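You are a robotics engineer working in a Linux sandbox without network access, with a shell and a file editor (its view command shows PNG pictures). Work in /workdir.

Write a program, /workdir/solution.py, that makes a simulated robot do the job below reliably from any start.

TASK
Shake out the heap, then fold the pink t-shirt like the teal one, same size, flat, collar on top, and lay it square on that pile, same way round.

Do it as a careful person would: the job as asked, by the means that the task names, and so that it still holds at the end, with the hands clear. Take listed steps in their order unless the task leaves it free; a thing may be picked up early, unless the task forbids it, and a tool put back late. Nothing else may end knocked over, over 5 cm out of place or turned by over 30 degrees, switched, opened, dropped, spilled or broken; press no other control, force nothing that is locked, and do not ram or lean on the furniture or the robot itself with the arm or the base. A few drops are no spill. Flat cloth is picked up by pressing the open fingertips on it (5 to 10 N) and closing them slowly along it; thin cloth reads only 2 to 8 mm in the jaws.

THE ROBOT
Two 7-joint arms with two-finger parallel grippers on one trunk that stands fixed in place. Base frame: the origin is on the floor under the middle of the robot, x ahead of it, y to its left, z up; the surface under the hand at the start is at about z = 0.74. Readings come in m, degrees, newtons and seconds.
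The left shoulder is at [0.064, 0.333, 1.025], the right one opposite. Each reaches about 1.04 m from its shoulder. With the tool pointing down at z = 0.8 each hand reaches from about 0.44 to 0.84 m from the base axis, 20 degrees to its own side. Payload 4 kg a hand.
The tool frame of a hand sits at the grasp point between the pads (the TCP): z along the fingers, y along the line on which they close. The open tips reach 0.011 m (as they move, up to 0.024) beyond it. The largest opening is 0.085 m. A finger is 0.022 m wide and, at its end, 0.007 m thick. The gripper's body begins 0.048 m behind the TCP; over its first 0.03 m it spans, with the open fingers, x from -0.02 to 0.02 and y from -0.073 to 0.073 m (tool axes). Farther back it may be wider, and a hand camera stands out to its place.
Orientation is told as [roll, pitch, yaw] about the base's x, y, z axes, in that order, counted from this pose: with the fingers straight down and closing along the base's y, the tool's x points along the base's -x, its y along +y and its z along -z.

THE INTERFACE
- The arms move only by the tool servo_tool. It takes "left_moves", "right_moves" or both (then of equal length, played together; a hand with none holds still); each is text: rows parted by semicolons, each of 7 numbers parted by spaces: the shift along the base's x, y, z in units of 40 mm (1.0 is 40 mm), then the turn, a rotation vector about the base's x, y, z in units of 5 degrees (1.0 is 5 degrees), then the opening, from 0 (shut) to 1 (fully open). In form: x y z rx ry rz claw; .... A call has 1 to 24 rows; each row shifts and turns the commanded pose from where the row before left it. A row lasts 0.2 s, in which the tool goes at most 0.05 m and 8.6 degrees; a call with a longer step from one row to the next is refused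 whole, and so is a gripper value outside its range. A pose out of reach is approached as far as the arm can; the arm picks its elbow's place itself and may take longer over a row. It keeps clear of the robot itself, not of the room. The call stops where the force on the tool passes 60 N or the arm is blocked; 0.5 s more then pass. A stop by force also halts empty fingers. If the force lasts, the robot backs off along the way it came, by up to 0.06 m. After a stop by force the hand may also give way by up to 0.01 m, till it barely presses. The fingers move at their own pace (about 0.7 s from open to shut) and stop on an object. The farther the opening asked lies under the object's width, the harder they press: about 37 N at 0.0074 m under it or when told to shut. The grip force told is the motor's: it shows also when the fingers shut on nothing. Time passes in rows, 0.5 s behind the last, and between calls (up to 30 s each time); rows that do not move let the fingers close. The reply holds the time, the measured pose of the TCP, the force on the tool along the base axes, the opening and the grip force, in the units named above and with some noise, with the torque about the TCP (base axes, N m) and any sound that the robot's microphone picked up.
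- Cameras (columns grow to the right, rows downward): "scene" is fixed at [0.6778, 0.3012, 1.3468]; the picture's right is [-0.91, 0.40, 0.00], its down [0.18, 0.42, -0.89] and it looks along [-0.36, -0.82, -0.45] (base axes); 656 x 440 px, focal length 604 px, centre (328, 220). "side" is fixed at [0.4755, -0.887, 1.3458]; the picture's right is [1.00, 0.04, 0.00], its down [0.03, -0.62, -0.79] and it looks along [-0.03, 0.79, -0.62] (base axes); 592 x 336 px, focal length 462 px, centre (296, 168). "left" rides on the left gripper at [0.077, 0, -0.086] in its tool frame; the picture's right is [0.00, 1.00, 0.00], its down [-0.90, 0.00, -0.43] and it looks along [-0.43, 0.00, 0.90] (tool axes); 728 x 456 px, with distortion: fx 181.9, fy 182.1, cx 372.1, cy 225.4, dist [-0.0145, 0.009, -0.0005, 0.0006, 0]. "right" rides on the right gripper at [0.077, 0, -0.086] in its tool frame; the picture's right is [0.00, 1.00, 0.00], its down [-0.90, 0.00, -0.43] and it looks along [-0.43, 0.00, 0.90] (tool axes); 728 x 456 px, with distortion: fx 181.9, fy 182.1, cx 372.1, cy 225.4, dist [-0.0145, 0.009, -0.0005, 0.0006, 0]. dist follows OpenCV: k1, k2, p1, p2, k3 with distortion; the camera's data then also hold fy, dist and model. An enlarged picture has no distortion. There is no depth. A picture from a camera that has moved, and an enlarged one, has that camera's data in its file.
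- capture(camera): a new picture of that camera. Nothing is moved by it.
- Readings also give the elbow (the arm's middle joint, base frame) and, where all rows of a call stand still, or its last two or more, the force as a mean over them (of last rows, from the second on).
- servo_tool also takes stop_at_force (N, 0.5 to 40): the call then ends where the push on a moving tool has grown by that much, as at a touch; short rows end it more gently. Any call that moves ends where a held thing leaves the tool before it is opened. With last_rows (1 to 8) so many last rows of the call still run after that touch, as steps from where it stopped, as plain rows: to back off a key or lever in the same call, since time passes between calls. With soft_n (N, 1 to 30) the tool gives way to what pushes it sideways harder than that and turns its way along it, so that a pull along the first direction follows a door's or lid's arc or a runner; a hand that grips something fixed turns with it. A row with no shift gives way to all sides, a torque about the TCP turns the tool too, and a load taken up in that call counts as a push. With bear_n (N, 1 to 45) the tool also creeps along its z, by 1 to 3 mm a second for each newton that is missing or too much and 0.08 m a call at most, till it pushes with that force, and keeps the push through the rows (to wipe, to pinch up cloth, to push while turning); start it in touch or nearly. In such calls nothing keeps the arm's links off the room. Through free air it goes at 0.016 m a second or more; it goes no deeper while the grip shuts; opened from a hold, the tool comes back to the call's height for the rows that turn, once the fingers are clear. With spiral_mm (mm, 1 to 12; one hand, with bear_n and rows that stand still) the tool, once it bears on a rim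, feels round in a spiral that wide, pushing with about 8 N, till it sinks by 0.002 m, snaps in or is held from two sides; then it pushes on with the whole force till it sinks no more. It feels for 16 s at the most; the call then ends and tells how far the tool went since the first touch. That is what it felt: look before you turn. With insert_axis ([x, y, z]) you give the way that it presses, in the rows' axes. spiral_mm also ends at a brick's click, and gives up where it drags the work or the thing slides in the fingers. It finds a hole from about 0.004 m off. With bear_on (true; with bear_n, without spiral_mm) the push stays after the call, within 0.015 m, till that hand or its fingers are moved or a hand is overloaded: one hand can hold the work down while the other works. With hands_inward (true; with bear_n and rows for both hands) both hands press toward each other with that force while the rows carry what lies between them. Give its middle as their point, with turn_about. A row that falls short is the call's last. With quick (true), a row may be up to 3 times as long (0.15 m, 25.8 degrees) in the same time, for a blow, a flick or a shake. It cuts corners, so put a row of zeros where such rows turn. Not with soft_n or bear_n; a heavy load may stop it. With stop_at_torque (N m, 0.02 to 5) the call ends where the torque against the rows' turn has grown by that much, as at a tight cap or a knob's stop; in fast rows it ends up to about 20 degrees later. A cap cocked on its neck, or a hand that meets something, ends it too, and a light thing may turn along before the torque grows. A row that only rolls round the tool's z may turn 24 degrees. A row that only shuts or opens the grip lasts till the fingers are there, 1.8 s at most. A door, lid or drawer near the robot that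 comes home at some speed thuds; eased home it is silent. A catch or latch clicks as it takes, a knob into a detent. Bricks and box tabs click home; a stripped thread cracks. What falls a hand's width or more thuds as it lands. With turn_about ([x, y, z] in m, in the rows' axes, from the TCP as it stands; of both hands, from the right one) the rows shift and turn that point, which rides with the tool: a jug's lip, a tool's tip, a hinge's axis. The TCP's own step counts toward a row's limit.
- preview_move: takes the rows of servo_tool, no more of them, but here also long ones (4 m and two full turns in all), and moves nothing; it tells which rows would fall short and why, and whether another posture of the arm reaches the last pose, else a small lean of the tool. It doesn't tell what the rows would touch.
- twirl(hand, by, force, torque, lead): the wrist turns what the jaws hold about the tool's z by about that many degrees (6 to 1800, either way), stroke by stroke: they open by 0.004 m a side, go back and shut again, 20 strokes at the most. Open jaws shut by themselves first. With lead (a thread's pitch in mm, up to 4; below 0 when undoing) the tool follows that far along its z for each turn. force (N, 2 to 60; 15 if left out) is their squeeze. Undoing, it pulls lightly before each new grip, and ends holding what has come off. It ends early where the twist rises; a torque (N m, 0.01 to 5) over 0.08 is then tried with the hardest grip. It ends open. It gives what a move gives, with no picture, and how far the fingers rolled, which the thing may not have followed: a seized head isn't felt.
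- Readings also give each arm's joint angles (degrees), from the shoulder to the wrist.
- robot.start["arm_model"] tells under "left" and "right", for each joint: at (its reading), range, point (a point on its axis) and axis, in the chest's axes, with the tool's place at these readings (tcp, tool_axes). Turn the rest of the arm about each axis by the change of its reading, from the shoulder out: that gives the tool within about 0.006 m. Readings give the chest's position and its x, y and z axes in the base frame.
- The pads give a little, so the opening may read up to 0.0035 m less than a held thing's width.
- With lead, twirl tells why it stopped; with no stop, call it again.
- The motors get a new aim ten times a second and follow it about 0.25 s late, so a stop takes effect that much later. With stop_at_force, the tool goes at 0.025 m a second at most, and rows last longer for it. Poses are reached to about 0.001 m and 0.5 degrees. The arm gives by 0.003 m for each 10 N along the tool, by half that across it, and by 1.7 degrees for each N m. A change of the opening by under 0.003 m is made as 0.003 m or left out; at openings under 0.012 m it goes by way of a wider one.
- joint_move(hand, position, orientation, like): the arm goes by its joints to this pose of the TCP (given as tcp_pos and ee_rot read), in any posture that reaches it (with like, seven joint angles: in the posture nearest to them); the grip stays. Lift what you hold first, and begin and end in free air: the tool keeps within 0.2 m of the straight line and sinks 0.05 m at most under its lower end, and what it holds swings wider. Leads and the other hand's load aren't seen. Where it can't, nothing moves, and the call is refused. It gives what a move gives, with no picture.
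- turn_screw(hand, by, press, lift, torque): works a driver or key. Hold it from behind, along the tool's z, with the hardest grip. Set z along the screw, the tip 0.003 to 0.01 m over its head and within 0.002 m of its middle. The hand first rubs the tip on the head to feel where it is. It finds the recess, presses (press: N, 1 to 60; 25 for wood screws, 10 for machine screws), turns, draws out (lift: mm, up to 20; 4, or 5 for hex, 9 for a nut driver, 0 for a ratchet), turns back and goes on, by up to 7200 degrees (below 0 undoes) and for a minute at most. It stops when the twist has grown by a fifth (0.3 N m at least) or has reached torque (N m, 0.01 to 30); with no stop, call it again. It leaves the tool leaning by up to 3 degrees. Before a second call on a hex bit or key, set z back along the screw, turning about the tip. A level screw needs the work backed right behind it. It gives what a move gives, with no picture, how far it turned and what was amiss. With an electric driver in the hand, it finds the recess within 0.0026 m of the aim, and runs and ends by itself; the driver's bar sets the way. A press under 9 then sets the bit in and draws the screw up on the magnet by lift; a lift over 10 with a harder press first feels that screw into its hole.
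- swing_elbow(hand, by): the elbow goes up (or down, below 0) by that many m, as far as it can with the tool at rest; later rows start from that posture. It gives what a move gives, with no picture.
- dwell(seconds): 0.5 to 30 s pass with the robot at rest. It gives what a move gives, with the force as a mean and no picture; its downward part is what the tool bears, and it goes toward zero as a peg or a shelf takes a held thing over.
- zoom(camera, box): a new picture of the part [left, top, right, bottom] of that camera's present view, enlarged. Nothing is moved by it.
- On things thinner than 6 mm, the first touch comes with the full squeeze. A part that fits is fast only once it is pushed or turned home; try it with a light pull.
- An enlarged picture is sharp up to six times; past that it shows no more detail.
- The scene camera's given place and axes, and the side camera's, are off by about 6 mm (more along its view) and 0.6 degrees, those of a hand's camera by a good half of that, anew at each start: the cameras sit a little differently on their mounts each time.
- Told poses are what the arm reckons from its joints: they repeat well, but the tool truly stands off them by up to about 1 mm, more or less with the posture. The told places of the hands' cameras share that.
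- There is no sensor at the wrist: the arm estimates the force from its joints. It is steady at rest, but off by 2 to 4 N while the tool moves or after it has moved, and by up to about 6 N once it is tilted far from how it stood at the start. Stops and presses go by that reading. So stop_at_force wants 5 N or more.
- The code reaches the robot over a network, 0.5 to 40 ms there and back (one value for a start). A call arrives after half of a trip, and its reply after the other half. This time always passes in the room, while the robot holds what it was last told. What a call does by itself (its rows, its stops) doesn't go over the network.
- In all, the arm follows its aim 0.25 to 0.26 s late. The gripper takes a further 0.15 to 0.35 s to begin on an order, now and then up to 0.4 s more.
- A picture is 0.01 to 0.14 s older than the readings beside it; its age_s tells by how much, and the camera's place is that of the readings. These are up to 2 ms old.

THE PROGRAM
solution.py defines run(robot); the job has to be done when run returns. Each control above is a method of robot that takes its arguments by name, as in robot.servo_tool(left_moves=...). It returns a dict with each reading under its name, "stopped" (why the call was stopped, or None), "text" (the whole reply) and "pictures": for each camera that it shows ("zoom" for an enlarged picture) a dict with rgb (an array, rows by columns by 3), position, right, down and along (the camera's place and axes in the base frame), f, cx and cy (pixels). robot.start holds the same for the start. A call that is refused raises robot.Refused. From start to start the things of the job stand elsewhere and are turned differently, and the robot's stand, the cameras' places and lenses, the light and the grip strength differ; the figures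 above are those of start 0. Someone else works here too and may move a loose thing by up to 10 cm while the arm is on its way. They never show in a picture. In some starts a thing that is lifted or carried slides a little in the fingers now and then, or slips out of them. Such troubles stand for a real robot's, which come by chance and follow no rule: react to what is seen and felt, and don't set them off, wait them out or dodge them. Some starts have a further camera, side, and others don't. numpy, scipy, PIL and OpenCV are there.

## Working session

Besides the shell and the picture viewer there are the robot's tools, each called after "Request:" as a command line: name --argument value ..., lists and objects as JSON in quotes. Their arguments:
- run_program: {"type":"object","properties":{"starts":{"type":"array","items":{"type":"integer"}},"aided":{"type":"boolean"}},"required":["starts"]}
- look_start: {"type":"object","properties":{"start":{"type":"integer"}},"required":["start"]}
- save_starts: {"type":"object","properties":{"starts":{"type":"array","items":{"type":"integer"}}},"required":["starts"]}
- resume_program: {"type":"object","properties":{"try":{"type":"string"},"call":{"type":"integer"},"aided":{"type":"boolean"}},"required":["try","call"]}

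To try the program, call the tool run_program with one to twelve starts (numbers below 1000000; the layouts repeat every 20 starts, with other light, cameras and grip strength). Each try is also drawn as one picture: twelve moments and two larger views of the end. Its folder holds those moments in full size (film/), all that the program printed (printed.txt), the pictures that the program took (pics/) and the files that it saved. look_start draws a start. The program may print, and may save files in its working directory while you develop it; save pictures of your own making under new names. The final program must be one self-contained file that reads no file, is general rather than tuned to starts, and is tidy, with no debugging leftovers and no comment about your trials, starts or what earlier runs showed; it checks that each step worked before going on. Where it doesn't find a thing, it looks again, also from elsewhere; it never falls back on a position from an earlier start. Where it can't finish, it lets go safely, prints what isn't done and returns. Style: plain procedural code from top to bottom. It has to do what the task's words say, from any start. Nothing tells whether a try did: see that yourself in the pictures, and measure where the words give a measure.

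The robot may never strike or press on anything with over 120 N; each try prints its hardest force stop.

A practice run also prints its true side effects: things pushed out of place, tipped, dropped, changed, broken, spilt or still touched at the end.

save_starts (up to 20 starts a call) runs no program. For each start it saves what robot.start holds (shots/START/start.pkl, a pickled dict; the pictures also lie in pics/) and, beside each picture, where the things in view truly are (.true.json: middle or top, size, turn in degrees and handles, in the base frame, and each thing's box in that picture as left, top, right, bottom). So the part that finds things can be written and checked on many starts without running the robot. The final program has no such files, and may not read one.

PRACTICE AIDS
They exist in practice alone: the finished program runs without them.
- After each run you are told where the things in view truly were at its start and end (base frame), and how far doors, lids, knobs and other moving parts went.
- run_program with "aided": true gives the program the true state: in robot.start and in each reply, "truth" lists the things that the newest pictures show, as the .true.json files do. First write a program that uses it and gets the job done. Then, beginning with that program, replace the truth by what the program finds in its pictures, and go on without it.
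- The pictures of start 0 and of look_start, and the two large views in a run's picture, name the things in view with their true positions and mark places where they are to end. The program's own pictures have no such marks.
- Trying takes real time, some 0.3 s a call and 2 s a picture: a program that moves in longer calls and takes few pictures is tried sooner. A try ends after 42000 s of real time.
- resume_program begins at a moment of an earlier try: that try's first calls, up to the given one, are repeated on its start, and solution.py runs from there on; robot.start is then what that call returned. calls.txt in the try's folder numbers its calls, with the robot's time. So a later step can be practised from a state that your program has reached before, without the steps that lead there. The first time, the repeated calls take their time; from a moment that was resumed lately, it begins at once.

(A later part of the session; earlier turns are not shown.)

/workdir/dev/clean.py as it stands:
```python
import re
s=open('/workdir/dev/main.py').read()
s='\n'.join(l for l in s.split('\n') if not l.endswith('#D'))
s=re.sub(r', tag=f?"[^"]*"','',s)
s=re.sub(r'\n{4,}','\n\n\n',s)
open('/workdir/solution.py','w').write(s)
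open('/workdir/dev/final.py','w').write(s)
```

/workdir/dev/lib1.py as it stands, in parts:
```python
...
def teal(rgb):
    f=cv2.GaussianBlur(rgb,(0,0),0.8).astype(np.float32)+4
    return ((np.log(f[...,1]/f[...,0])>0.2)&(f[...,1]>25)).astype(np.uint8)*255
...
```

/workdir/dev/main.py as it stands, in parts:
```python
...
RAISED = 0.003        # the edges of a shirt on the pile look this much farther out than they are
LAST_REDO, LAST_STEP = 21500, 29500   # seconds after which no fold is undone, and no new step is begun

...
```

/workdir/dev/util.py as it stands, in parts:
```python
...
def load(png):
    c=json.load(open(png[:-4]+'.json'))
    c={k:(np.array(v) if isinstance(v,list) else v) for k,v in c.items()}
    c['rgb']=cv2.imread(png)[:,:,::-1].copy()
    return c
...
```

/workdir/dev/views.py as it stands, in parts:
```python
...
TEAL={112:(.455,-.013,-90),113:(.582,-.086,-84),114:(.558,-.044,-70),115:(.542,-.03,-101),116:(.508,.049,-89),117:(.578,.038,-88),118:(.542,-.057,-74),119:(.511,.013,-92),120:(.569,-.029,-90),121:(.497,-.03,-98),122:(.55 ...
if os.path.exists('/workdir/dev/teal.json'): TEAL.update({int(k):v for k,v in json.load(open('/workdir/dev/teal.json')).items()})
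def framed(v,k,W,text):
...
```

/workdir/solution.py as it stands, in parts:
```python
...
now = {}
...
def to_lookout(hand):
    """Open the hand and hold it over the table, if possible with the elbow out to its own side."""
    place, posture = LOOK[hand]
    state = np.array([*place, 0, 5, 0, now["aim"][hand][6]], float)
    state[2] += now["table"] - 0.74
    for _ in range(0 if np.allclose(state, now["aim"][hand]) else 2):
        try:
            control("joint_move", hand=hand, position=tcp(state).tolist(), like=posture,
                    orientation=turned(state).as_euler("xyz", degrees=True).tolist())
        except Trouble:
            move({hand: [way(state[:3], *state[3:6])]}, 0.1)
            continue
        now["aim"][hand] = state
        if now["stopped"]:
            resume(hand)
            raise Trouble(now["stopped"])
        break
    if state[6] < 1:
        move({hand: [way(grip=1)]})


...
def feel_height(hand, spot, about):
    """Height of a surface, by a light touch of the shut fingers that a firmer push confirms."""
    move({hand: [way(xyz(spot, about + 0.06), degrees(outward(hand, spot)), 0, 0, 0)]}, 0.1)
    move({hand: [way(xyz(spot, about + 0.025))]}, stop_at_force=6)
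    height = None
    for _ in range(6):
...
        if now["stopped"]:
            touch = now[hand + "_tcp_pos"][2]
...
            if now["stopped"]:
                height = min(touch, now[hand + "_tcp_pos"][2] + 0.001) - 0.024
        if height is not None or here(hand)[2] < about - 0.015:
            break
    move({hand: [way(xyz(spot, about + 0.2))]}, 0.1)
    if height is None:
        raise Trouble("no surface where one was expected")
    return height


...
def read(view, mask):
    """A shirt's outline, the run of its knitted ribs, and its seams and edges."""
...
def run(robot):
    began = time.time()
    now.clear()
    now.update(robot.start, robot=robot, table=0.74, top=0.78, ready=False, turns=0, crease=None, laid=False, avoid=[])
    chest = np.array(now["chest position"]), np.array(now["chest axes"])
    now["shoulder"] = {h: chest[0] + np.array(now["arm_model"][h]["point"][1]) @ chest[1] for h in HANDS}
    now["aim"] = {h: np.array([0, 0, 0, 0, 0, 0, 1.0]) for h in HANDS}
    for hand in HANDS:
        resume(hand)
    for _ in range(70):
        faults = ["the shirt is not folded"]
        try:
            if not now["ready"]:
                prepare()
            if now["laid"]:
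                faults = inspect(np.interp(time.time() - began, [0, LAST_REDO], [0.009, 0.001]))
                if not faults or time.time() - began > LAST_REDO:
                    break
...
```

```bash
cd /workdir; cp solution.py dev/final_C.py; ls runs | tail -30; d=$(ls -d runs/025*112*); head -20 $d/calls.txt | cut -c1-220; python3 - <<'E'
import ast,builtins
s=open('/workdir/solution.py').read()
t=ast.parse(s)
defs={n.name for n in ast.walk(t) if isinstance(n,(ast.FunctionDef,ast.ClassDef))}
stores={n.id for n in ast.walk(t) if isinstance(n,ast.Name) and isinstance(n.ctx,ast.Store)}|{a.arg for n in ast.walk(t) if isinstance(n,ast.arguments) for a in n.args+n.kwonlyargs+[x for x in (n.vararg,n.kwarg) if x]}|{n.name for n in ast.walk(t) if isinstance(n,ast.ExceptHandler)}
loads={n.id for n in ast.walk(t) if isinstance(n,ast.Name) and isinstance(n.ctx,ast.Load)}
print('undefined',loads-defs-stores-set(dir(builtins))-{'time','cv2','np','Rotation'})
print('unused',(defs|stores)-loads)
E
```

```text
023_start54
023_start55
023_start56
023_start57
023_start58
023_start59
024_start60
024_start61
024_start62
024_start63
024_start64
024_start65
024_start66
024_start67
024_start68
024_start69
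024_start70
024_start71
025_start112
025_start113
025_start114
025_start115
025_start116
025_start117
025_start118
025_start119
025_start120
025_start121
025_start122
025_start123
1 9.9 s joint_move
2 19.2 s joint_move
3 19.2 s capture
4 19.4 s zoom
5 19.6 s capture
6 21.4 s servo_tool
7 23.3 s servo_tool
8 26.2 s servo_tool
9 27.4 s servo_tool
10 29.2 s servo_tool
11 30.9 s servo_tool
12 32.8 s servo_tool
13 34.0 s servo_tool
14 35.0 s servo_tool
15 37.5 s joint_move
16 39.0 s servo_tool
17 41.5 s joint_move
18 43.8 s servo_tool
19 43.8 s capture
20 44.0 s zoom
undefined set()
unused {None, '_'}
```

```bash
cd /workdir; cat dev/teal.json | head -c 600; echo; python3 - <<'E'
import json
s=open('/workdir/dev/final_C.py').read()
t=json.load(open('/workdir/dev/teal.json'))['112']
i=s.index('    for _ in range(70):')
s=s[:i]+f'''    print(feel_height("left", {t[0]}-0.05+1j*{t[1]}, 0.78))
    print(feel_height("right", 0.42-0.8j, 0.74))
'''
s=s.replace('''        if now["stopped"]:
            touch =''','''        print("light", now["time"], now["stopped"], now[hand + "_tcp_pos"], now[hand + "_ft_force"])
        if now["stopped"]:
            touch =''').replace('''stop_at_force=10)
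            if now["stopped"]:
                height''','''stop_at_force=10)
            print("firm", now["time"], now["stopped"], now[hand + "_tcp_pos"], now[hand + "_ft_force"])
            if now["stopped"]:
                height''')
open('/workdir/solution.py','w').write(s)
E
tail -8 solution.py; grep -n '"firm"\|"light"' solution.py; grep -h "felt" runs/024*/log.txt | head -30
```

```text
                print("The shirt lies flat; folding it.")
                lay_by_side(pair, True)
                fold_and_lay()
        except (Trouble, ValueError) as trouble:
            print("Looking again, because", trouble)
            if "pile" in now:
                put_down()
    print("Not done: " + "; ".join(faults) if faults else "Done.")
  felt 0.74
  felt 0.778
  felt 0.74
  felt 0.778
  felt 0.74
  felt 0.777
  felt 0.74
  felt 0.777
  felt 0.74
  felt 0.778
  felt 0.74
  felt 0.778
  felt 0.74
  felt 0.778
  felt 0.74
  felt 0.777
  felt 0.74
  felt 0.777
  felt 0.74
  felt 0.778
  felt 0.739
  felt 0.777
  felt 0.74
  felt 0.778cat: dev/teal.json: No such file or directory
Traceback (most recent call last):
  File "<stdin>", line 3, in <module>
FileNotFoundError: [Errno 2] No such file or directory: '/workdir/dev/teal.json'
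```

Request:
resume_program --try "025_start112" --call 0

```text
refused: call: 1 to 1574 in that try
```

```bash
cd /workdir; find . -name "teal*.json" | head; cat dev/views.py | head -30; ls shots | head -30; cat shots/12/pics/*left*.true.json | head -c 900
```

```text
"""Rebuild the plan views of a clean run from its pictures."""
import sys,glob,json,os,pickle; sys.path.insert(0,'/workdir/dev')
import numpy as np, cv2, draw, util
import final as M
def cam(f):
    c=json.load(open(f[:-4]+'.json')); c={k:(np.array(v) if isinstance(v,list) else v) for k,v in c.items()}
    c['rgb']=cv2.imread(f)[...,::-1].copy(); return c
def groups(run):
    fs=sorted(glob.glob(run+'/pics/*.png'),key=lambda f:int(os.path.basename(f).split('_')[0])); G=[]
    for f in fs:
        if os.path.basename(f).startswith('000'): continue
        if 'zoom' in f: G[-1].append(f)
        else: G.append([f])
    return G
def view(g,height):
    points=M.plane(height); v=M.colours(cam(g[0]),points)
    for f in g[1:]:
        close=cam(f); px=M.project(close,points); shown=((px>2)&(px<np.array(close['rgb'].shape[1::-1])-3)).all(-1)
        sharp=M.colours(close,points)[shown]; v[shown]=sharp*np.median((v[shown]+1)/(sharp+1),axis=0)
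    return v
TEAL={112:(.455,-.013,-90),113:(.582,-.086,-84),114:(.558,-.044,-70),115:(.542,-.03,-101),116:(.508,.049,-89),117:(.578,.038,-88),118:(.542,-.057,-74),119:(.511,.013,-92),120:(.569,-.029,-90),121:(.497,-.03,-98),122:(.552,-.091,-67),123:(.526,-.009,-104)}
if os.path.exists('/workdir/dev/teal.json'): TEAL.update({int(k):v for k,v in json.load(open('/workdir/dev/teal.json')).items()})
def framed(v,k,W,text):
    x,y,a=TEAL[k]; mid=complex(x,y); ax=np.exp(1j*np.radians(a+90)); S=W/0.44
    H=int(0.50*S); u,w=np.meshgrid(np.arange(W),np.arange(H)); z=mid+ax*((H/2-w)/S+1j*(W/2-u)/S)
    im=cv2.remap(np.clip(v,0,255).astype(np.uint8),((z.imag-M.Y0)/M.RES).astype(np.float32),((z.real-M.X0)/M.RES).astype(np.float32),cv2.INTER_CUBIC)
    im=np.clip(im*(190/np.percentile(im,90)),0,255).astype(np.uint8)
    for g,c in((0,(255,255,0)),(0.025,(255,0,0))):
        cv2.rectangle(im,(int(W/2-(.143+g)*S),int(H/2-(.186+g)*S)),(int(W/2+(.143+g)*S),int(H/2+(.186+g)*S)),c,1)
    cv2.putText(im,text,(3,H-6),0,0.5,(0,0,255),1); return im
0
1
10
11
12
13
14
15
16
17
18
19
2
3
4
5
6
7
8
9
{"time_s": 0.0, "things": [{"name": "pink t-shirt", "centre": [0.555, -0.417, 0.783], "corners": [[0.418, -0.356, 0.748], [0.53, -0.556, 0.746], [0.658, -0.5, 0.762], [0.539, -0.294, 0.822]], "top_z": 0.881, "own_corners": [[0.443, -0.388, 0.742], [0.498, -0.421, 0.741], [0.525, -0.546, 0.751], [0.491, -0.462, 0.741]], "lies_open": 0.13, "neck": [0.619, -0.459, 0.763], "box": [141, 159, 269, 275]}, {"name": "folded teal t-shirt", "centre": [0.455, -0.013, 0.769], "size": [0.286, 0.372, 0.02], "yaw": -90.0, "tilt": 0, "foot_top_z": [0.76, 0.779], "box": [316, 58, 500, 259]}, {"name": "folded grey t-shirt", "centre": [0.472, -0.009, 0.749], "size": [0.286, 0.372, 0.02], "yaw": -92.0, "tilt": 0, "foot_top_z":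 [0.736, 0.762], "box": [483, 83, 498, 135]}]}
```

```bash
cd /workdir; python3 - <<'E'
s=open('/workdir/dev/final_C.py').read()
i=s.index('    for _ in range(70):')
s=s[:i]+f'''    print(feel_height("left", 0.405-0.013j, 0.78))
    print(feel_height("right", 0.42-0.8j, 0.74))
'''
s=s.replace('''        if now["stopped"]:
            touch =''','''        print("light", now["time"], now["stopped"], now[hand + "_tcp_pos"], now[hand + "_ft_force"])
        if now["stopped"]:
            touch =''').replace('''stop_at_force=10)
            if now["stopped"]:
                height''','''stop_at_force=10)
            print("firm", now["time"], now["stopped"], now[hand + "_tcp_pos"], now[hand + "_ft_force"])
            if now["stopped"]:
                height''')
open('/workdir/solution.py','w').write(s)
E
tail -8 solution.py; grep -n '"firm"\|"light"' solution.py
```

```text
    now.update(robot.start, robot=robot, table=0.74, top=0.78, ready=False, turns=0, crease=None, laid=False, avoid=[])
    chest = np.array(now["chest position"]), np.array(now["chest axes"])
    now["shoulder"] = {h: chest[0] + np.array(now["arm_model"][h]["point"][1]) @ chest[1] for h in HANDS}
    now["aim"] = {h: np.array([0, 0, 0, 0, 0, 0, 1.0]) for h in HANDS}
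    for hand in HANDS:
        resume(hand)
    print(feel_height("left", 0.405-0.013j, 0.78))
    print(feel_height("right", 0.42-0.8j, 0.74))
240:        print("light", now["time"], now["stopped"], now[hand + "_tcp_pos"], now[hand + "_ft_force"])
244:            print("firm", now["time"], now["stopped"], now[hand + "_tcp_pos"], now[hand + "_ft_force"])
```

```bash
cd /workdir; python3 - <<'E'
import re
s=open('/workdir/solution.py').read()
s=re.sub(r'    chest = np.array\(now\["chest position"\]\).*\n    now\["shoulder"\] = .*\n','    now["shoulder"] = {"left": np.array([0.064, 0.333, 1.025]), "right": np.array([0.064, -0.333, 1.025])}\n',s)
open('/workdir/solution.py','w').write(s)
E
tail -8 solution.py
```

```text
    now.clear()
    now.update(robot.start, robot=robot, table=0.74, top=0.78, ready=False, turns=0, crease=None, laid=False, avoid=[])
    now["shoulder"] = {"left": np.array([0.064, 0.333, 1.025]), "right": np.array([0.064, -0.333, 1.025])}
    now["aim"] = {h: np.array([0, 0, 0, 0, 0, 0, 1.0]) for h in HANDS}
    for hand in HANDS:
        resume(hand)
    print(feel_height("left", 0.405-0.013j, 0.78))
    print(feel_height("right", 0.42-0.8j, 0.74))
```

Request:
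resume_program --try "025_start112" --call 1

```text
start 112: the program ran to its end; ended at 31 s after 12 calls; force stops 0; side effects: none; picture: runs/026_start112/film.png
truly, at the start (base frame, m): pink t-shirt middle [0.554, -0.418, 0.783], its own corners (two of the hem, then the upper outer ends) [[0.442, -0.388, 0.742], [0.498, -0.421, 0.741], [0.525, -0.546, 0.751], [0.491, -0.462, 0.741]], the middle of its top edge [0.619, -0.459, 0.763], 13% lying open; folded teal t-shirt middle [0.455, -0.013, 0.769], turned -90.0 degrees; folded grey t-shirt middle [0.472, -0.01, 0.749], turned -92.0 degrees
truly, at the end (base frame, m): pink t-shirt middle [0.554, -0.418, 0.783], its own corners (two of the hem, then the upper outer ends) [[0.442, -0.388, 0.742], [0.498, -0.421, 0.741], [0.525, -0.546, 0.751], [0.491, -0.462, 0.741]], the middle of its top edge [0.619, -0.459, 0.763], 13% lying open; folded teal t-shirt middle [0.455, -0.013, 0.769], turned -90.0 degrees; folded grey t-shirt middle [0.472, -0.01, 0.749], turned -92.0 degrees
light 16.4 None [0.4053, -0.0132, 0.8029] [-1.4, 1.1, -0.1]
light 17.6 stopped in row 3 (left hand): the force on the tool changed by as much as was asked; the commanded pose now lies on the row's line, as far along as the tool got [0.4052, -0.0129, 0.8019] [-2.8, 0.9, 0.8]
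firm 19.1 stopped in row 5 (left hand): the force on the tool changed by as much as was asked; the commanded pose now lies on the row's line, as far along as the tool got [0.4053, -0.0131, 0.8007] [-1.3, 1.4, 3.2]
0.7777
light 27.8 None [0.42, -0.8007, 0.7639] [0.2, 0.9, 4.8]
light 28.9 stopped in row 3 (right hand): the force on the tool changed by as much as was asked; the commanded pose now lies on the row's line, as far along as the tool got [0.42, -0.8006, 0.7639] [1.2, 0.5, 1.8]
firm 30.4 stopped in row 5 (right hand): the force on the tool changed by as much as was asked; the commanded pose now lies on the row's line, as far along as the tool got [0.4201, -0.8005, 0.7639] [0.5, 0.4, 2.0]
0.7399
```

```bash
cd /workdir; sed -i 's/LAST_REDO, LAST_STEP = 21500, 29500/LAST_REDO, LAST_STEP = 22000, 30000/' dev/main.py; python3 dev/clean.py; cp solution.py dev/final_C.py; cp dev/main.py dev/main_r9.py; python3 -c "import ast;ast.parse(open('solution.py').read())"; diff dev/final_B.py solution.py; md5sum solution.py
```

```text
23c23
< LAST_REDO, LAST_STEP = 26000, 36000   # seconds after which no fold is undone, and no new step is begun
---
> LAST_REDO, LAST_STEP = 22000, 30000   # seconds after which no fold is undone, and no new step is begun
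234c234
<     """Height of a surface, by touching it with the shut fingers."""
---
>     """Height of a surface, by a light touch of the shut fingers that a firmer push confirms."""
237,239c237,246
<     if not now["stopped"]:
<         move({hand: [way(xyz(spot, about - 0.02), rows=24)]}, stop_at_force=5)
<     height, touched = now[hand + "_tcp_pos"][2] - 0.024, now["stopped"]
---
>     height = None
>     for _ in range(6):
>         move({hand: [way(here(hand) - [0, 0, 0.0225], rows=12)]}, stop_at_force=5)
>         if now["stopped"]:
>             touch = now[hand + "_tcp_pos"][2]
>             move({hand: [way(here(hand) - [0, 0, 0.016], rows=8)]}, stop_at_force=10)
>             if now["stopped"]:
>                 height = min(touch, now[hand + "_tcp_pos"][2] + 0.001) - 0.024
>         if height is not None or here(hand)[2] < about - 0.015:
>             break
241c248
<     if not touched:
---
>     if height is None:
914c921
<             if pair and now["turns"] < 4:
---
>             if pair and now["turns"] < (6 if fit["score"] > 2 else 4):
994c1001
<     short = np.clip(2 * (now["pile"]["length"] - 0.019) + BEND + beside(start, (collar, along)), 0.05, 0.08)
---
>     short = np.clip(2 * (now["pile"]["length"] - 0.022) + BEND + beside(start, (collar, along)), 0.05, 0.074)
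1055a1063
>     The wider the collar's gap from the held edge, the farther the loose side hangs toward the collar's end.
1062a1071
>     lead = np.clip(0.009 + 0.6 * (width / 2 - gap), 0, 0.017)
1068,1070c1077,1079
<     move(together(hold(fold + loose, 0.006, width + loose + 0.005, *high_pose()),
<                   hold(fold + loose, 0.006, width + loose, *high_pose())), 0.06)
<     move(together(hold(fold, 0.006, width + 0.005, (-20, 22), (10, 0)), hold(fold, 0.006, width, (-20, 22), (10, 0))))
---
>     move(together(hold(fold + loose, lead, width + loose + 0.005, *high_pose()),
>                   hold(fold + loose, lead, width + loose, *high_pose())), 0.06)
>     move(together(hold(fold, lead, width + 0.005, (-20, 22), (10, 0)), hold(fold, lead, width, (-20, 22), (10, 0))))
1138c1147
<               "it is creased": lie["creased"] > 0.019 - margin}
---
>               "it is creased": lie["creased"] > 0.03 - 1.5 * margin}
1153,1154c1162,1163
<                     and abs(lie["edges"]).max() < 0.025 and lie["edges"][2] < 0.025 - margin)
<         if not (faults and mendable and strokes_left):
---
>                     and abs(lie["edges"]).max() < 0.025 and lie["edges"][2] < (0.025 if faults else 0.021) - margin)
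>         if not ((faults or lie["creased"] > 0.012) and mendable and strokes_left):
19d2aa5e505b149078591784a9fd09ee  solution.py
```

Request:
run_program --starts '[124,125,126,127,128,129,130,131,132,133,134,135]' --aided false

```text
start 124: the program ran to its end; ended at 1354 s after 801 calls; force stops 0; side effects: none; picture: runs/027_start124/film.png
truly, at the start (base frame, m): pink t-shirt middle [0.563, -0.432, 0.781], its own corners (two of the hem, then the upper outer ends) [[0.469, -0.539, 0.742], [0.547, -0.424, 0.741], [0.6, -0.541, 0.743], [0.464, -0.464, 0.741]], the middle of its top edge [0.628, -0.308, 0.749], 13% lying open; folded teal t-shirt middle [0.497, -0.068, 0.769], turned -70.0 degrees; folded grey t-shirt middle [0.508, -0.062, 0.749], turned -73.0 degrees
truly, at the end (base frame, m): pink t-shirt middle [0.481, -0.077, 0.793], its own corners (two of the hem, then the upper outer ends) [[0.489, -0.069, 0.788], [0.648, -0.103, 0.781], [0.53, 0.015, 0.818], [0.552, -0.111, 0.78]], the middle of its top edge [0.65, -0.013, 0.781], 29% lying open; folded teal t-shirt middle [0.497, -0.068, 0.769], turned -70.0 degrees; folded grey t-shirt middle [0.508, -0.062, 0.749], turned -73.0 degrees
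The shirt lies flat; folding it.
On the pile: edges off by 15, 11, 5 and -6 mm, 14 mm sticking out, collar -7 mm aside: its size is off
On the pile: edges off by 15, 12, 9 and -12 mm, 12 mm sticking out, collar -16 mm aside: its size is off
The shirt lies flat; folding it.
On the pile: edges off by 3, 23, 2 and -2 mm, 12 mm sticking out, collar 6 mm aside: it is not square on the pile; its size is off
On the pile: edges off by 2, 24, 8 and -7 mm, 11 mm sticking out, collar -1 mm aside: it is not square on the pile; its size is off
On the pile: edges off by 3, 28, 18 and -14 mm, 13 mm sticking out, collar -9 mm aside: it is not square on the pile; its size is off
Looking again, because the low end did not come down on the table
The shirt lies flat; folding it.
On the pile: edges off by 7, 2, 7 and -4 mm, 9 mm sticking out, collar 2 mm aside: neat
Done.

start 125: the program ran to its end; ended at 917 s after 550 calls; force stops 0; side effects: none; picture: runs/027_start125/film.png
truly, at the start (base frame, m): pink t-shirt middle [0.55, -0.438, 0.783], its own corners (two of the hem, then the upper outer ends) [[0.55, -0.554, 0.742], [0.568, -0.492, 0.741], [0.681, -0.434, 0.751], [0.609, -0.489, 0.741]], the middle of its top edge [0.573, -0.365, 0.763], 13% lying open; folded teal t-shirt middle [0.526, -0.003, 0.769], turned -83.0 degrees; folded grey t-shirt middle [0.54, 0.01, 0.749], turned -86.0 degrees
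truly, at the end (base frame, m): pink t-shirt middle [0.521, 0.013, 0.798], its own corners (two of the hem, then the upper outer ends) [[0.622, 0.036, 0.793], [0.66, -0.02, 0.785], [0.602, 0.089, 0.798], [0.532, -0.015, 0.78]], the middle of its top edge [0.677, 0.049, 0.794], 25% lying open; folded teal t-shirt middle [0.527, 0.002, 0.769], turned -84.0 degrees; folded grey t-shirt middle [0.541, 0.013, 0.749], turned -86.0 degrees
truly, parts that move: light switch rocker turns from -7 (shut) to 7 (open) degrees: 7 at the start, 7 to 7 on the way, 7 at the end
Looking again, because stopped in row 2 (right hand): the held thing left the tool; the commanded pose is now the measured one
Looking again, because stopped in row 1 (left hand): the held thing left the tool; the commanded pose is now the measured one
The shirt lies flat; folding it.
On the pile: edges off by 10, 15, -13 and -10 mm, 16 mm sticking out, collar 2 mm aside: its size is off; a part sticks out
On the pile: edges off by 6, 16, -8 and -14 mm, 14 mm sticking out, collar -3 mm aside: its size is off
On the pile: edges off by 5, 17, -6 and -19 mm, 12 mm sticking out, collar 5 mm aside: its size is off
The shirt lies flat; folding it.
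On the pile: edges off by -10, 5, -6 and -4 mm, 15 mm sticking out, collar 24 mm aside: a part sticks out; the collar is not on top in the middle; it is creased
On the pile: edges off by -11, 7, -6 and -4 mm, 16 mm sticking out, collar 22 mm aside: a part sticks out
On the pile: edges off by -10, 5, -6 and -5 mm, 11 mm sticking out, collar 15 mm aside: neat
Done.

start 126: the program ran to its end; ended at 305 s after 180 calls; force stops 0; side effects: none; picture: runs/027_start126/film.png
truly, at the start (base frame, m): pink t-shirt middle [0.557, -0.431, 0.781], its own corners (two of the hem, then the upper outer ends) [[0.524, -0.292, 0.742], [0.572, -0.422, 0.741], [0.447, -0.397, 0.743], [0.588, -0.331, 0.741]], the middle of its top edge [0.62, -0.556, 0.749], 13% lying open; folded teal t-shirt middle [0.488, 0.023, 0.769], turned -92.0 degrees; folded grey t-shirt middle [0.505, 0.025, 0.749], turned -94.0 degrees
truly, at the end (base frame, m): pink t-shirt middle [0.462, 0.032, 0.792], its own corners (two of the hem, then the upper outer ends) [[0.585, 0.088, 0.79], [0.59, -0.07, 0.783], [0.533, 0.095, 0.8], [0.498, -0.006, 0.78]], the middle of its top edge [0.651, 0.021, 0.781], 28% lying open; folded teal t-shirt middle [0.488, 0.023, 0.769], turned -92.0 degrees; folded grey t-shirt middle [0.505, 0.025, 0.749], turned -94.0 degrees
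truly, parts that move: light switch rocker turns from -7 (shut) to 7 (open) degrees: 7 at the start, 7 to 7 on the way, 7 at the end
The shirt lies flat; folding it.
On the pile: edges off by -1, 8, -3 and 7 mm, 9 mm sticking out, collar -10 mm aside: neat
Done.

start 127: the program ran to its end; ended at 1115 s after 658 calls; force stops 0; side effects: none; picture: runs/027_start127/film.png
truly, at the start (base frame, m): pink t-shirt middle [0.568, -0.419, 0.783], its own corners (two of the hem, then the upper outer ends) [[0.535, -0.308, 0.742], [0.535, -0.372, 0.741], [0.443, -0.46, 0.751], [0.497, -0.387, 0.741]], the middle of its top edge [0.566, -0.496, 0.763], 13% lying open; folded teal t-shirt middle [0.425, -0.076, 0.769], turned -94.0 degrees; folded grey t-shirt middle [0.442, -0.078, 0.749], turned -96.0 degrees
truly, at the end (base frame, m): pink t-shirt middle [0.388, -0.052, 0.792], its own corners (two of the hem, then the upper outer ends) [[0.495, -0.053, 0.784], [0.527, -0.15, 0.781], [0.447, -0.004, 0.797], [0.468, -0.112, 0.78]], the middle of its top edge [0.562, -0.085, 0.781], 28% lying open; folded teal t-shirt middle [0.424, -0.049, 0.769], turned -94.0 degrees; folded grey t-shirt middle [0.441, -0.065, 0.749], turned -97.0 degrees
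Looking again, because stopped in row 1 (left hand): the held thing left the tool; the commanded pose is now the measured one
The shirt lies flat; folding it.
On the pile: edges off by -22, 17, 6 and -2 mm, 13 mm sticking out, collar -2 mm aside: it is not square on the pile
On the pile: edges off by -23, 18, 11 and -7 mm, 9 mm sticking out, collar -7 mm aside: it is not square on the pile
On the pile: edges off by -24, 22, 21 and -14 mm, 11 mm sticking out, collar -10 mm aside: it is not square on the pile
The shirt lies flat; folding it.
On the pile: edges off by -9, 13, 8 and -4 mm, 15 mm sticking out, collar -25 mm aside: the collar is not on top in the middle
The shirt lies flat; folding it.
On the pile: edges off by -12, 19, 19 and -5 mm, 19 mm sticking out, collar -18 mm aside: a part sticks out
Not done: a part sticks out

start 128: the program ran to its end; ended at 1045 s after 607 calls; force stops 0; side effects: none; picture: runs/027_start128/film.png
truly, at the start (base frame, m): pink t-shirt middle [0.574, -0.429, 0.783], its own corners (two of the hem, then the upper outer ends) [[0.643, -0.337, 0.742], [0.592, -0.375, 0.741], [0.466, -0.354, 0.751], [0.557, -0.354, 0.741]], the middle of its top edge [0.511, -0.474, 0.763], 13% lying open; folded teal t-shirt middle [0.485, -0.056, 0.769], turned -84.0 degrees; folded grey t-shirt middle [0.5, -0.045, 0.749], turned -87.0 degrees
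truly, at the end (base frame, m): pink t-shirt middle [0.456, -0.044, 0.791], its own corners (two of the hem, then the upper outer ends) [[0.594, 0.0, 0.784], [0.614, -0.086, 0.783], [0.523, 0.039, 0.793], [0.494, -0.082, 0.78]], the middle of its top edge [0.634, -0.026, 0.781], 28% lying open; folded teal t-shirt middle [0.489, -0.044, 0.769], turned -87.0 degrees; folded grey t-shirt middle [0.502, -0.041, 0.749], turned -88.0 degrees
The shirt lies flat; folding it.
On the pile: edges off by -11, 22, 8 and -3 mm, 15 mm sticking out, collar 7 mm aside: it is not square on the pile; a part sticks out
On the pile: edges off by -10, 23, 11 and -8 mm, 14 mm sticking out, collar 2 mm aside: it is not square on the pile
On the pile: edges off by -11, 25, 11 and -15 mm, 12 mm sticking out, collar -5 mm aside: it is not square on the pile
Looking again, because stopped in row 6 (left hand): the held thing left the tool; the commanded pose is now the measured one
The shirt lies flat; folding it.
On the pile: edges off by -13, 17, 7 and 4 mm, 12 mm sticking out, collar 5 mm aside: neat
Done.

start 129: the program ran to its end; ended at 271 s after 162 calls; force stops 0; side effects: none; picture: runs/027_start129/film.png
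truly, at the start (base frame, m): pink t-shirt middle [0.557, -0.443, 0.783], its own corners (two of the hem, then the upper outer ends) [[0.625, -0.537, 0.742], [0.603, -0.476, 0.741], [0.66, -0.362, 0.751], [0.634, -0.449, 0.741]], the middle of its top edge [0.532, -0.37, 0.763], 13% lying open; folded teal t-shirt middle [0.55, -0.046, 0.769], turned -103.0 degrees; folded grey t-shirt middle [0.565, -0.041, 0.749], turned -106.0 degrees
truly, at the end (base frame, m): pink t-shirt middle [0.525, -0.046, 0.792], its own corners (two of the hem, then the upper outer ends) [[0.639, -0.066, 0.783], [0.653, -0.192, 0.786], [0.61, -0.003, 0.799], [0.576, -0.132, 0.78]], the middle of its top edge [0.697, -0.088, 0.781], 28% lying open; folded teal t-shirt middle [0.55, -0.046, 0.769], turned -103.0 degrees
The shirt lies flat; folding it.
On the pile: edges off by -3, 8, 9 and -7 mm, 10 mm sticking out, collar -2 mm aside: neat
Done.

start 130: the program ran to its end; ended at 1177 s after 720 calls; force stops 1, the hardest at 60 N; side effects: none; picture: runs/027_start130/film.png
truly, at the start (base frame, m): pink t-shirt middle [0.559, -0.434, 0.781], its own corners (two of the hem, then the upper outer ends) [[0.429, -0.376, 0.742], [0.561, -0.416, 0.741], [0.466, -0.501, 0.743], [0.499, -0.348, 0.741]], the middle of its top edge [0.697, -0.458, 0.749], 13% lying open; folded teal t-shirt middle [0.539, -0.011, 0.769], turned -78.0 degrees; folded grey t-shirt middle [0.551, 0.002, 0.749], turned -80.0 degrees
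truly, at the end (base frame, m): pink t-shirt middle [0.519, -0.025, 0.79], its own corners (two of the hem, then the upper outer ends) [[0.644, 0.048, 0.792], [0.697, -0.101, 0.781], [0.571, 0.038, 0.793], [0.574, -0.059, 0.78]], the middle of its top edge [0.695, 0.016, 0.781], 29% lying open; folded teal t-shirt middle [0.539, -0.011, 0.769], turned -78.0 degrees
truly, parts that move: light switch rocker turns from -7 (shut) to 7 (open) degrees: 7 at the start, 7 to 7 on the way, 7 at the end
The shirt lies flat; folding it.
On the pile: edges off by 4, 10, 16 and 4 mm, 15 mm sticking out, collar 0 mm aside: its size is off
On the pile: edges off by 2, 10, 22 and -4 mm, 13 mm sticking out, collar -10 mm aside: it is not square on the pile
Looking again, because stopped in row 5 (right hand): the force on the tool passed its limit at 60 N (the readings are from after the stop); the commanded pose is now the measured one
The shirt lies flat; folding it.
Looking again, because the collar does not lie in the middle
Looking again, because stopped in row 7 (left hand): the held thing left the tool; the commanded pose is now the measured one
Looking again, because stopped in row 3 (left hand): the held thing left the tool; the commanded pose is now the measured one
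The shirt lies flat; folding it.
On the pile: edges off by 4, 9, 18 and -0 mm, 16 mm sticking out, collar 5 mm aside: a part sticks out
On the pile: edges off by 2, 9, 22 and -6 mm, 13 mm sticking out, collar -2 mm aside: neat
Done.

start 131: the program ran to its end; ended at 704 s after 426 calls; force stops 0; side effects: none; picture: runs/027_start131/film.png
truly, at the start (base frame, m): pink t-shirt middle [0.566, -0.442, 0.783], its own corners (two of the hem, then the upper outer ends) [[0.678, -0.472, 0.742], [0.622, -0.439, 0.741], [0.595, -0.314, 0.751], [0.629, -0.398, 0.741]], the middle of its top edge [0.501, -0.401, 0.763], 13% lying open; folded teal t-shirt middle [0.485, -0.059, 0.769], turned -78.0 degrees; folded grey t-shirt middle [0.498, -0.047, 0.749], turned -80.0 degrees
truly, at the end (base frame, m): pink t-shirt middle [0.458, -0.07, 0.791], its own corners (two of the hem, then the upper outer ends) [[0.576, -0.032, 0.783], [0.64, -0.122, 0.784], [0.513, 0.011, 0.793], [0.505, -0.102, 0.78]], the middle of its top edge [0.632, -0.028, 0.781], 28% lying open; folded teal t-shirt middle [0.485, -0.056, 0.769], turned -79.0 degrees; folded grey t-shirt middle [0.498, -0.046, 0.749], turned -80.0 degrees
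The shirt lies flat; folding it.
On the pile: edges off by -17, 27, -0 and -5 mm, 19 mm sticking out, collar 8 mm aside: it is not square on the pile; a part sticks out
The shirt lies flat; folding it.
Looking again, because stopped in row 3 (left hand): the held thing left the tool; the commanded pose is now the measured one
The shirt lies flat; folding it.
On the pile: edges off by -8, 18, 12 and -7 mm, 16 mm sticking out, collar 14 mm aside: a part sticks out
On the pile: edges off by -9, 21, 15 and -15 mm, 15 mm sticking out, collar 7 mm aside: neat
Done.

start 132: the program ran to its end; ended at 1180 s after 731 calls; force stops 0; side effects: none; picture: runs/027_start132/film.png
truly, at the start (base frame, m): pink t-shirt middle [0.555, -0.417, 0.783], its own corners (two of the hem, then the upper outer ends) [[0.443, -0.388, 0.742], [0.498, -0.421, 0.741], [0.525, -0.546, 0.751], [0.491, -0.462, 0.741]], the middle of its top edge [0.619, -0.459, 0.763], 13% lying open; folded teal t-shirt middle [0.455, -0.013, 0.769], turned -90.0 degrees; folded grey t-shirt middle [0.472, -0.009, 0.749], turned -92.0 degrees
truly, at the end (base frame, m): pink t-shirt middle [0.426, -0.01, 0.794], its own corners (two of the hem, then the upper outer ends) [[0.542, -0.009, 0.789], [0.561, -0.143, 0.781], [0.496, 0.058, 0.806], [0.464, -0.075, 0.78]], the middle of its top edge [0.609, -0.006, 0.781], 27% lying open; folded teal t-shirt middle [0.455, -0.013, 0.769], turned -90.0 degrees; folded grey t-shirt middle [0.472, -0.009, 0.749], turned -92.0 degrees
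The shirt lies flat; folding it.
Looking again, because the collar does not lie in the middle
The shirt lies flat; folding it.
Looking again, because the collar does not lie in the middle
The shirt lies flat; folding it.
On the pile: edges off by -7, 17, 9 and -3 mm, 22 mm sticking out, collar 1 mm aside: a part sticks out
Not done: a part sticks out

start 133: the program ran to its end; ended at 618 s after 369 calls; force stops 0; side effects: none; picture: runs/027_start133/film.png
truly, at the start (base frame, m): pink t-shirt middle [0.569, -0.419, 0.783], its own corners (two of the hem, then the upper outer ends) [[0.545, -0.306, 0.742], [0.54, -0.37, 0.741], [0.441, -0.45, 0.751], [0.501, -0.382, 0.741]], the middle of its top edge [0.561, -0.496, 0.763], 13% lying open; folded teal t-shirt middle [0.582, -0.086, 0.769], turned -84.0 degrees; folded grey t-shirt middle [0.596, -0.074, 0.749], turned -87.0 degrees
truly, at the end (base frame, m): pink t-shirt middle [0.567, -0.08, 0.792], its own corners (two of the hem, then the upper outer ends) [[0.662, -0.067, 0.786], [0.72, -0.21, 0.784], [0.63, -0.017, 0.804], [0.639, -0.141, 0.78]], the middle of its top edge [0.752, -0.072, 0.781], 29% lying open
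The shirt lies flat; folding it.
On the pile: edges off by 6, 23, -1 and 10 mm, 28 mm sticking out, collar -7 mm aside: it is not square on the pile; its size is off; a part sticks out
The shirt lies flat; folding it.
On the pile: edges off by 8, 2, 9 and 4 mm, 11 mm sticking out, collar -3 mm aside: neat
Done.

start 134: the program ran to its end; ended at 269 s after 168 calls; force stops 0; side effects: none; picture: runs/027_start134/film.png
truly, at the start (base frame, m): pink t-shirt middle [0.556, -0.443, 0.783], its own corners (two of the hem, then the upper outer ends) [[0.618, -0.54, 0.742], [0.6, -0.479, 0.741], [0.664, -0.369, 0.751], [0.633, -0.454, 0.741]], the middle of its top edge [0.536, -0.369, 0.763], 13% lying open; folded teal t-shirt middle [0.557, -0.047, 0.769], turned -70.0 degrees; folded grey t-shirt middle [0.567, -0.041, 0.749], turned -73.0 degrees
truly, at the end (base frame, m): pink t-shirt middle [0.528, -0.06, 0.792], its own corners (two of the hem, then the upper outer ends) [[0.659, -0.026, 0.782], [0.712, -0.05, 0.781], [0.546, 0.019, 0.801], [0.566, -0.114, 0.78]], the middle of its top edge [0.684, 0.01, 0.781], 26% lying open; folded teal t-shirt middle [0.557, -0.047, 0.769], turned -70.0 degrees
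truly, parts that move: light switch rocker turns from -7 (shut) to 7 (open) degrees: 7 at the start, 7 to 7 on the way, 7 at the end
The shirt lies flat; folding it.
On the pile: edges off by -17, 11, -4 and -5 mm, 15 mm sticking out, collar 15 mm aside: a part sticks out
On the pile: edges off by -16, 12, -1 and -12 mm, 12 mm sticking out, collar 6 mm aside: neat
Done.

start 135: the simulator could not run this start; take another
```

```bash
cd /workdir; md5sum solution.py dev/final_C.py; cat > dev/teal.json <<'E'
{"124":[0.497,-0.068,-70],"125":[0.527,0.002,-84],"126":[0.488,0.023,-92],"127":[0.424,-0.049,-94],"128":[0.489,-0.044,-87],"129":[0.55,-0.046,-103],"130":[0.539,-0.011,-78],"131":[0.485,-0.056,-79],"132":[0.455,-0.013,-90],"133":[0.582,-0.086,-84],"134":[0.557,-0.047,-70]}
E
ls -d runs/027*; timeout 500 python3 dev/views.py 4 400 last $(ls -d runs/027_* | grep -v 135)
```

```text
19d2aa5e505b149078591784a9fd09ee  solution.py
19d2aa5e505b149078591784a9fd09ee  dev/final_C.py
runs/027_start124
runs/027_start125
runs/027_start126
runs/027_start127
runs/027_start128
runs/027_start129
runs/027_start130
runs/027_start131
runs/027_start132
runs/027_start133
runs/027_start134
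runs/027_start135
```

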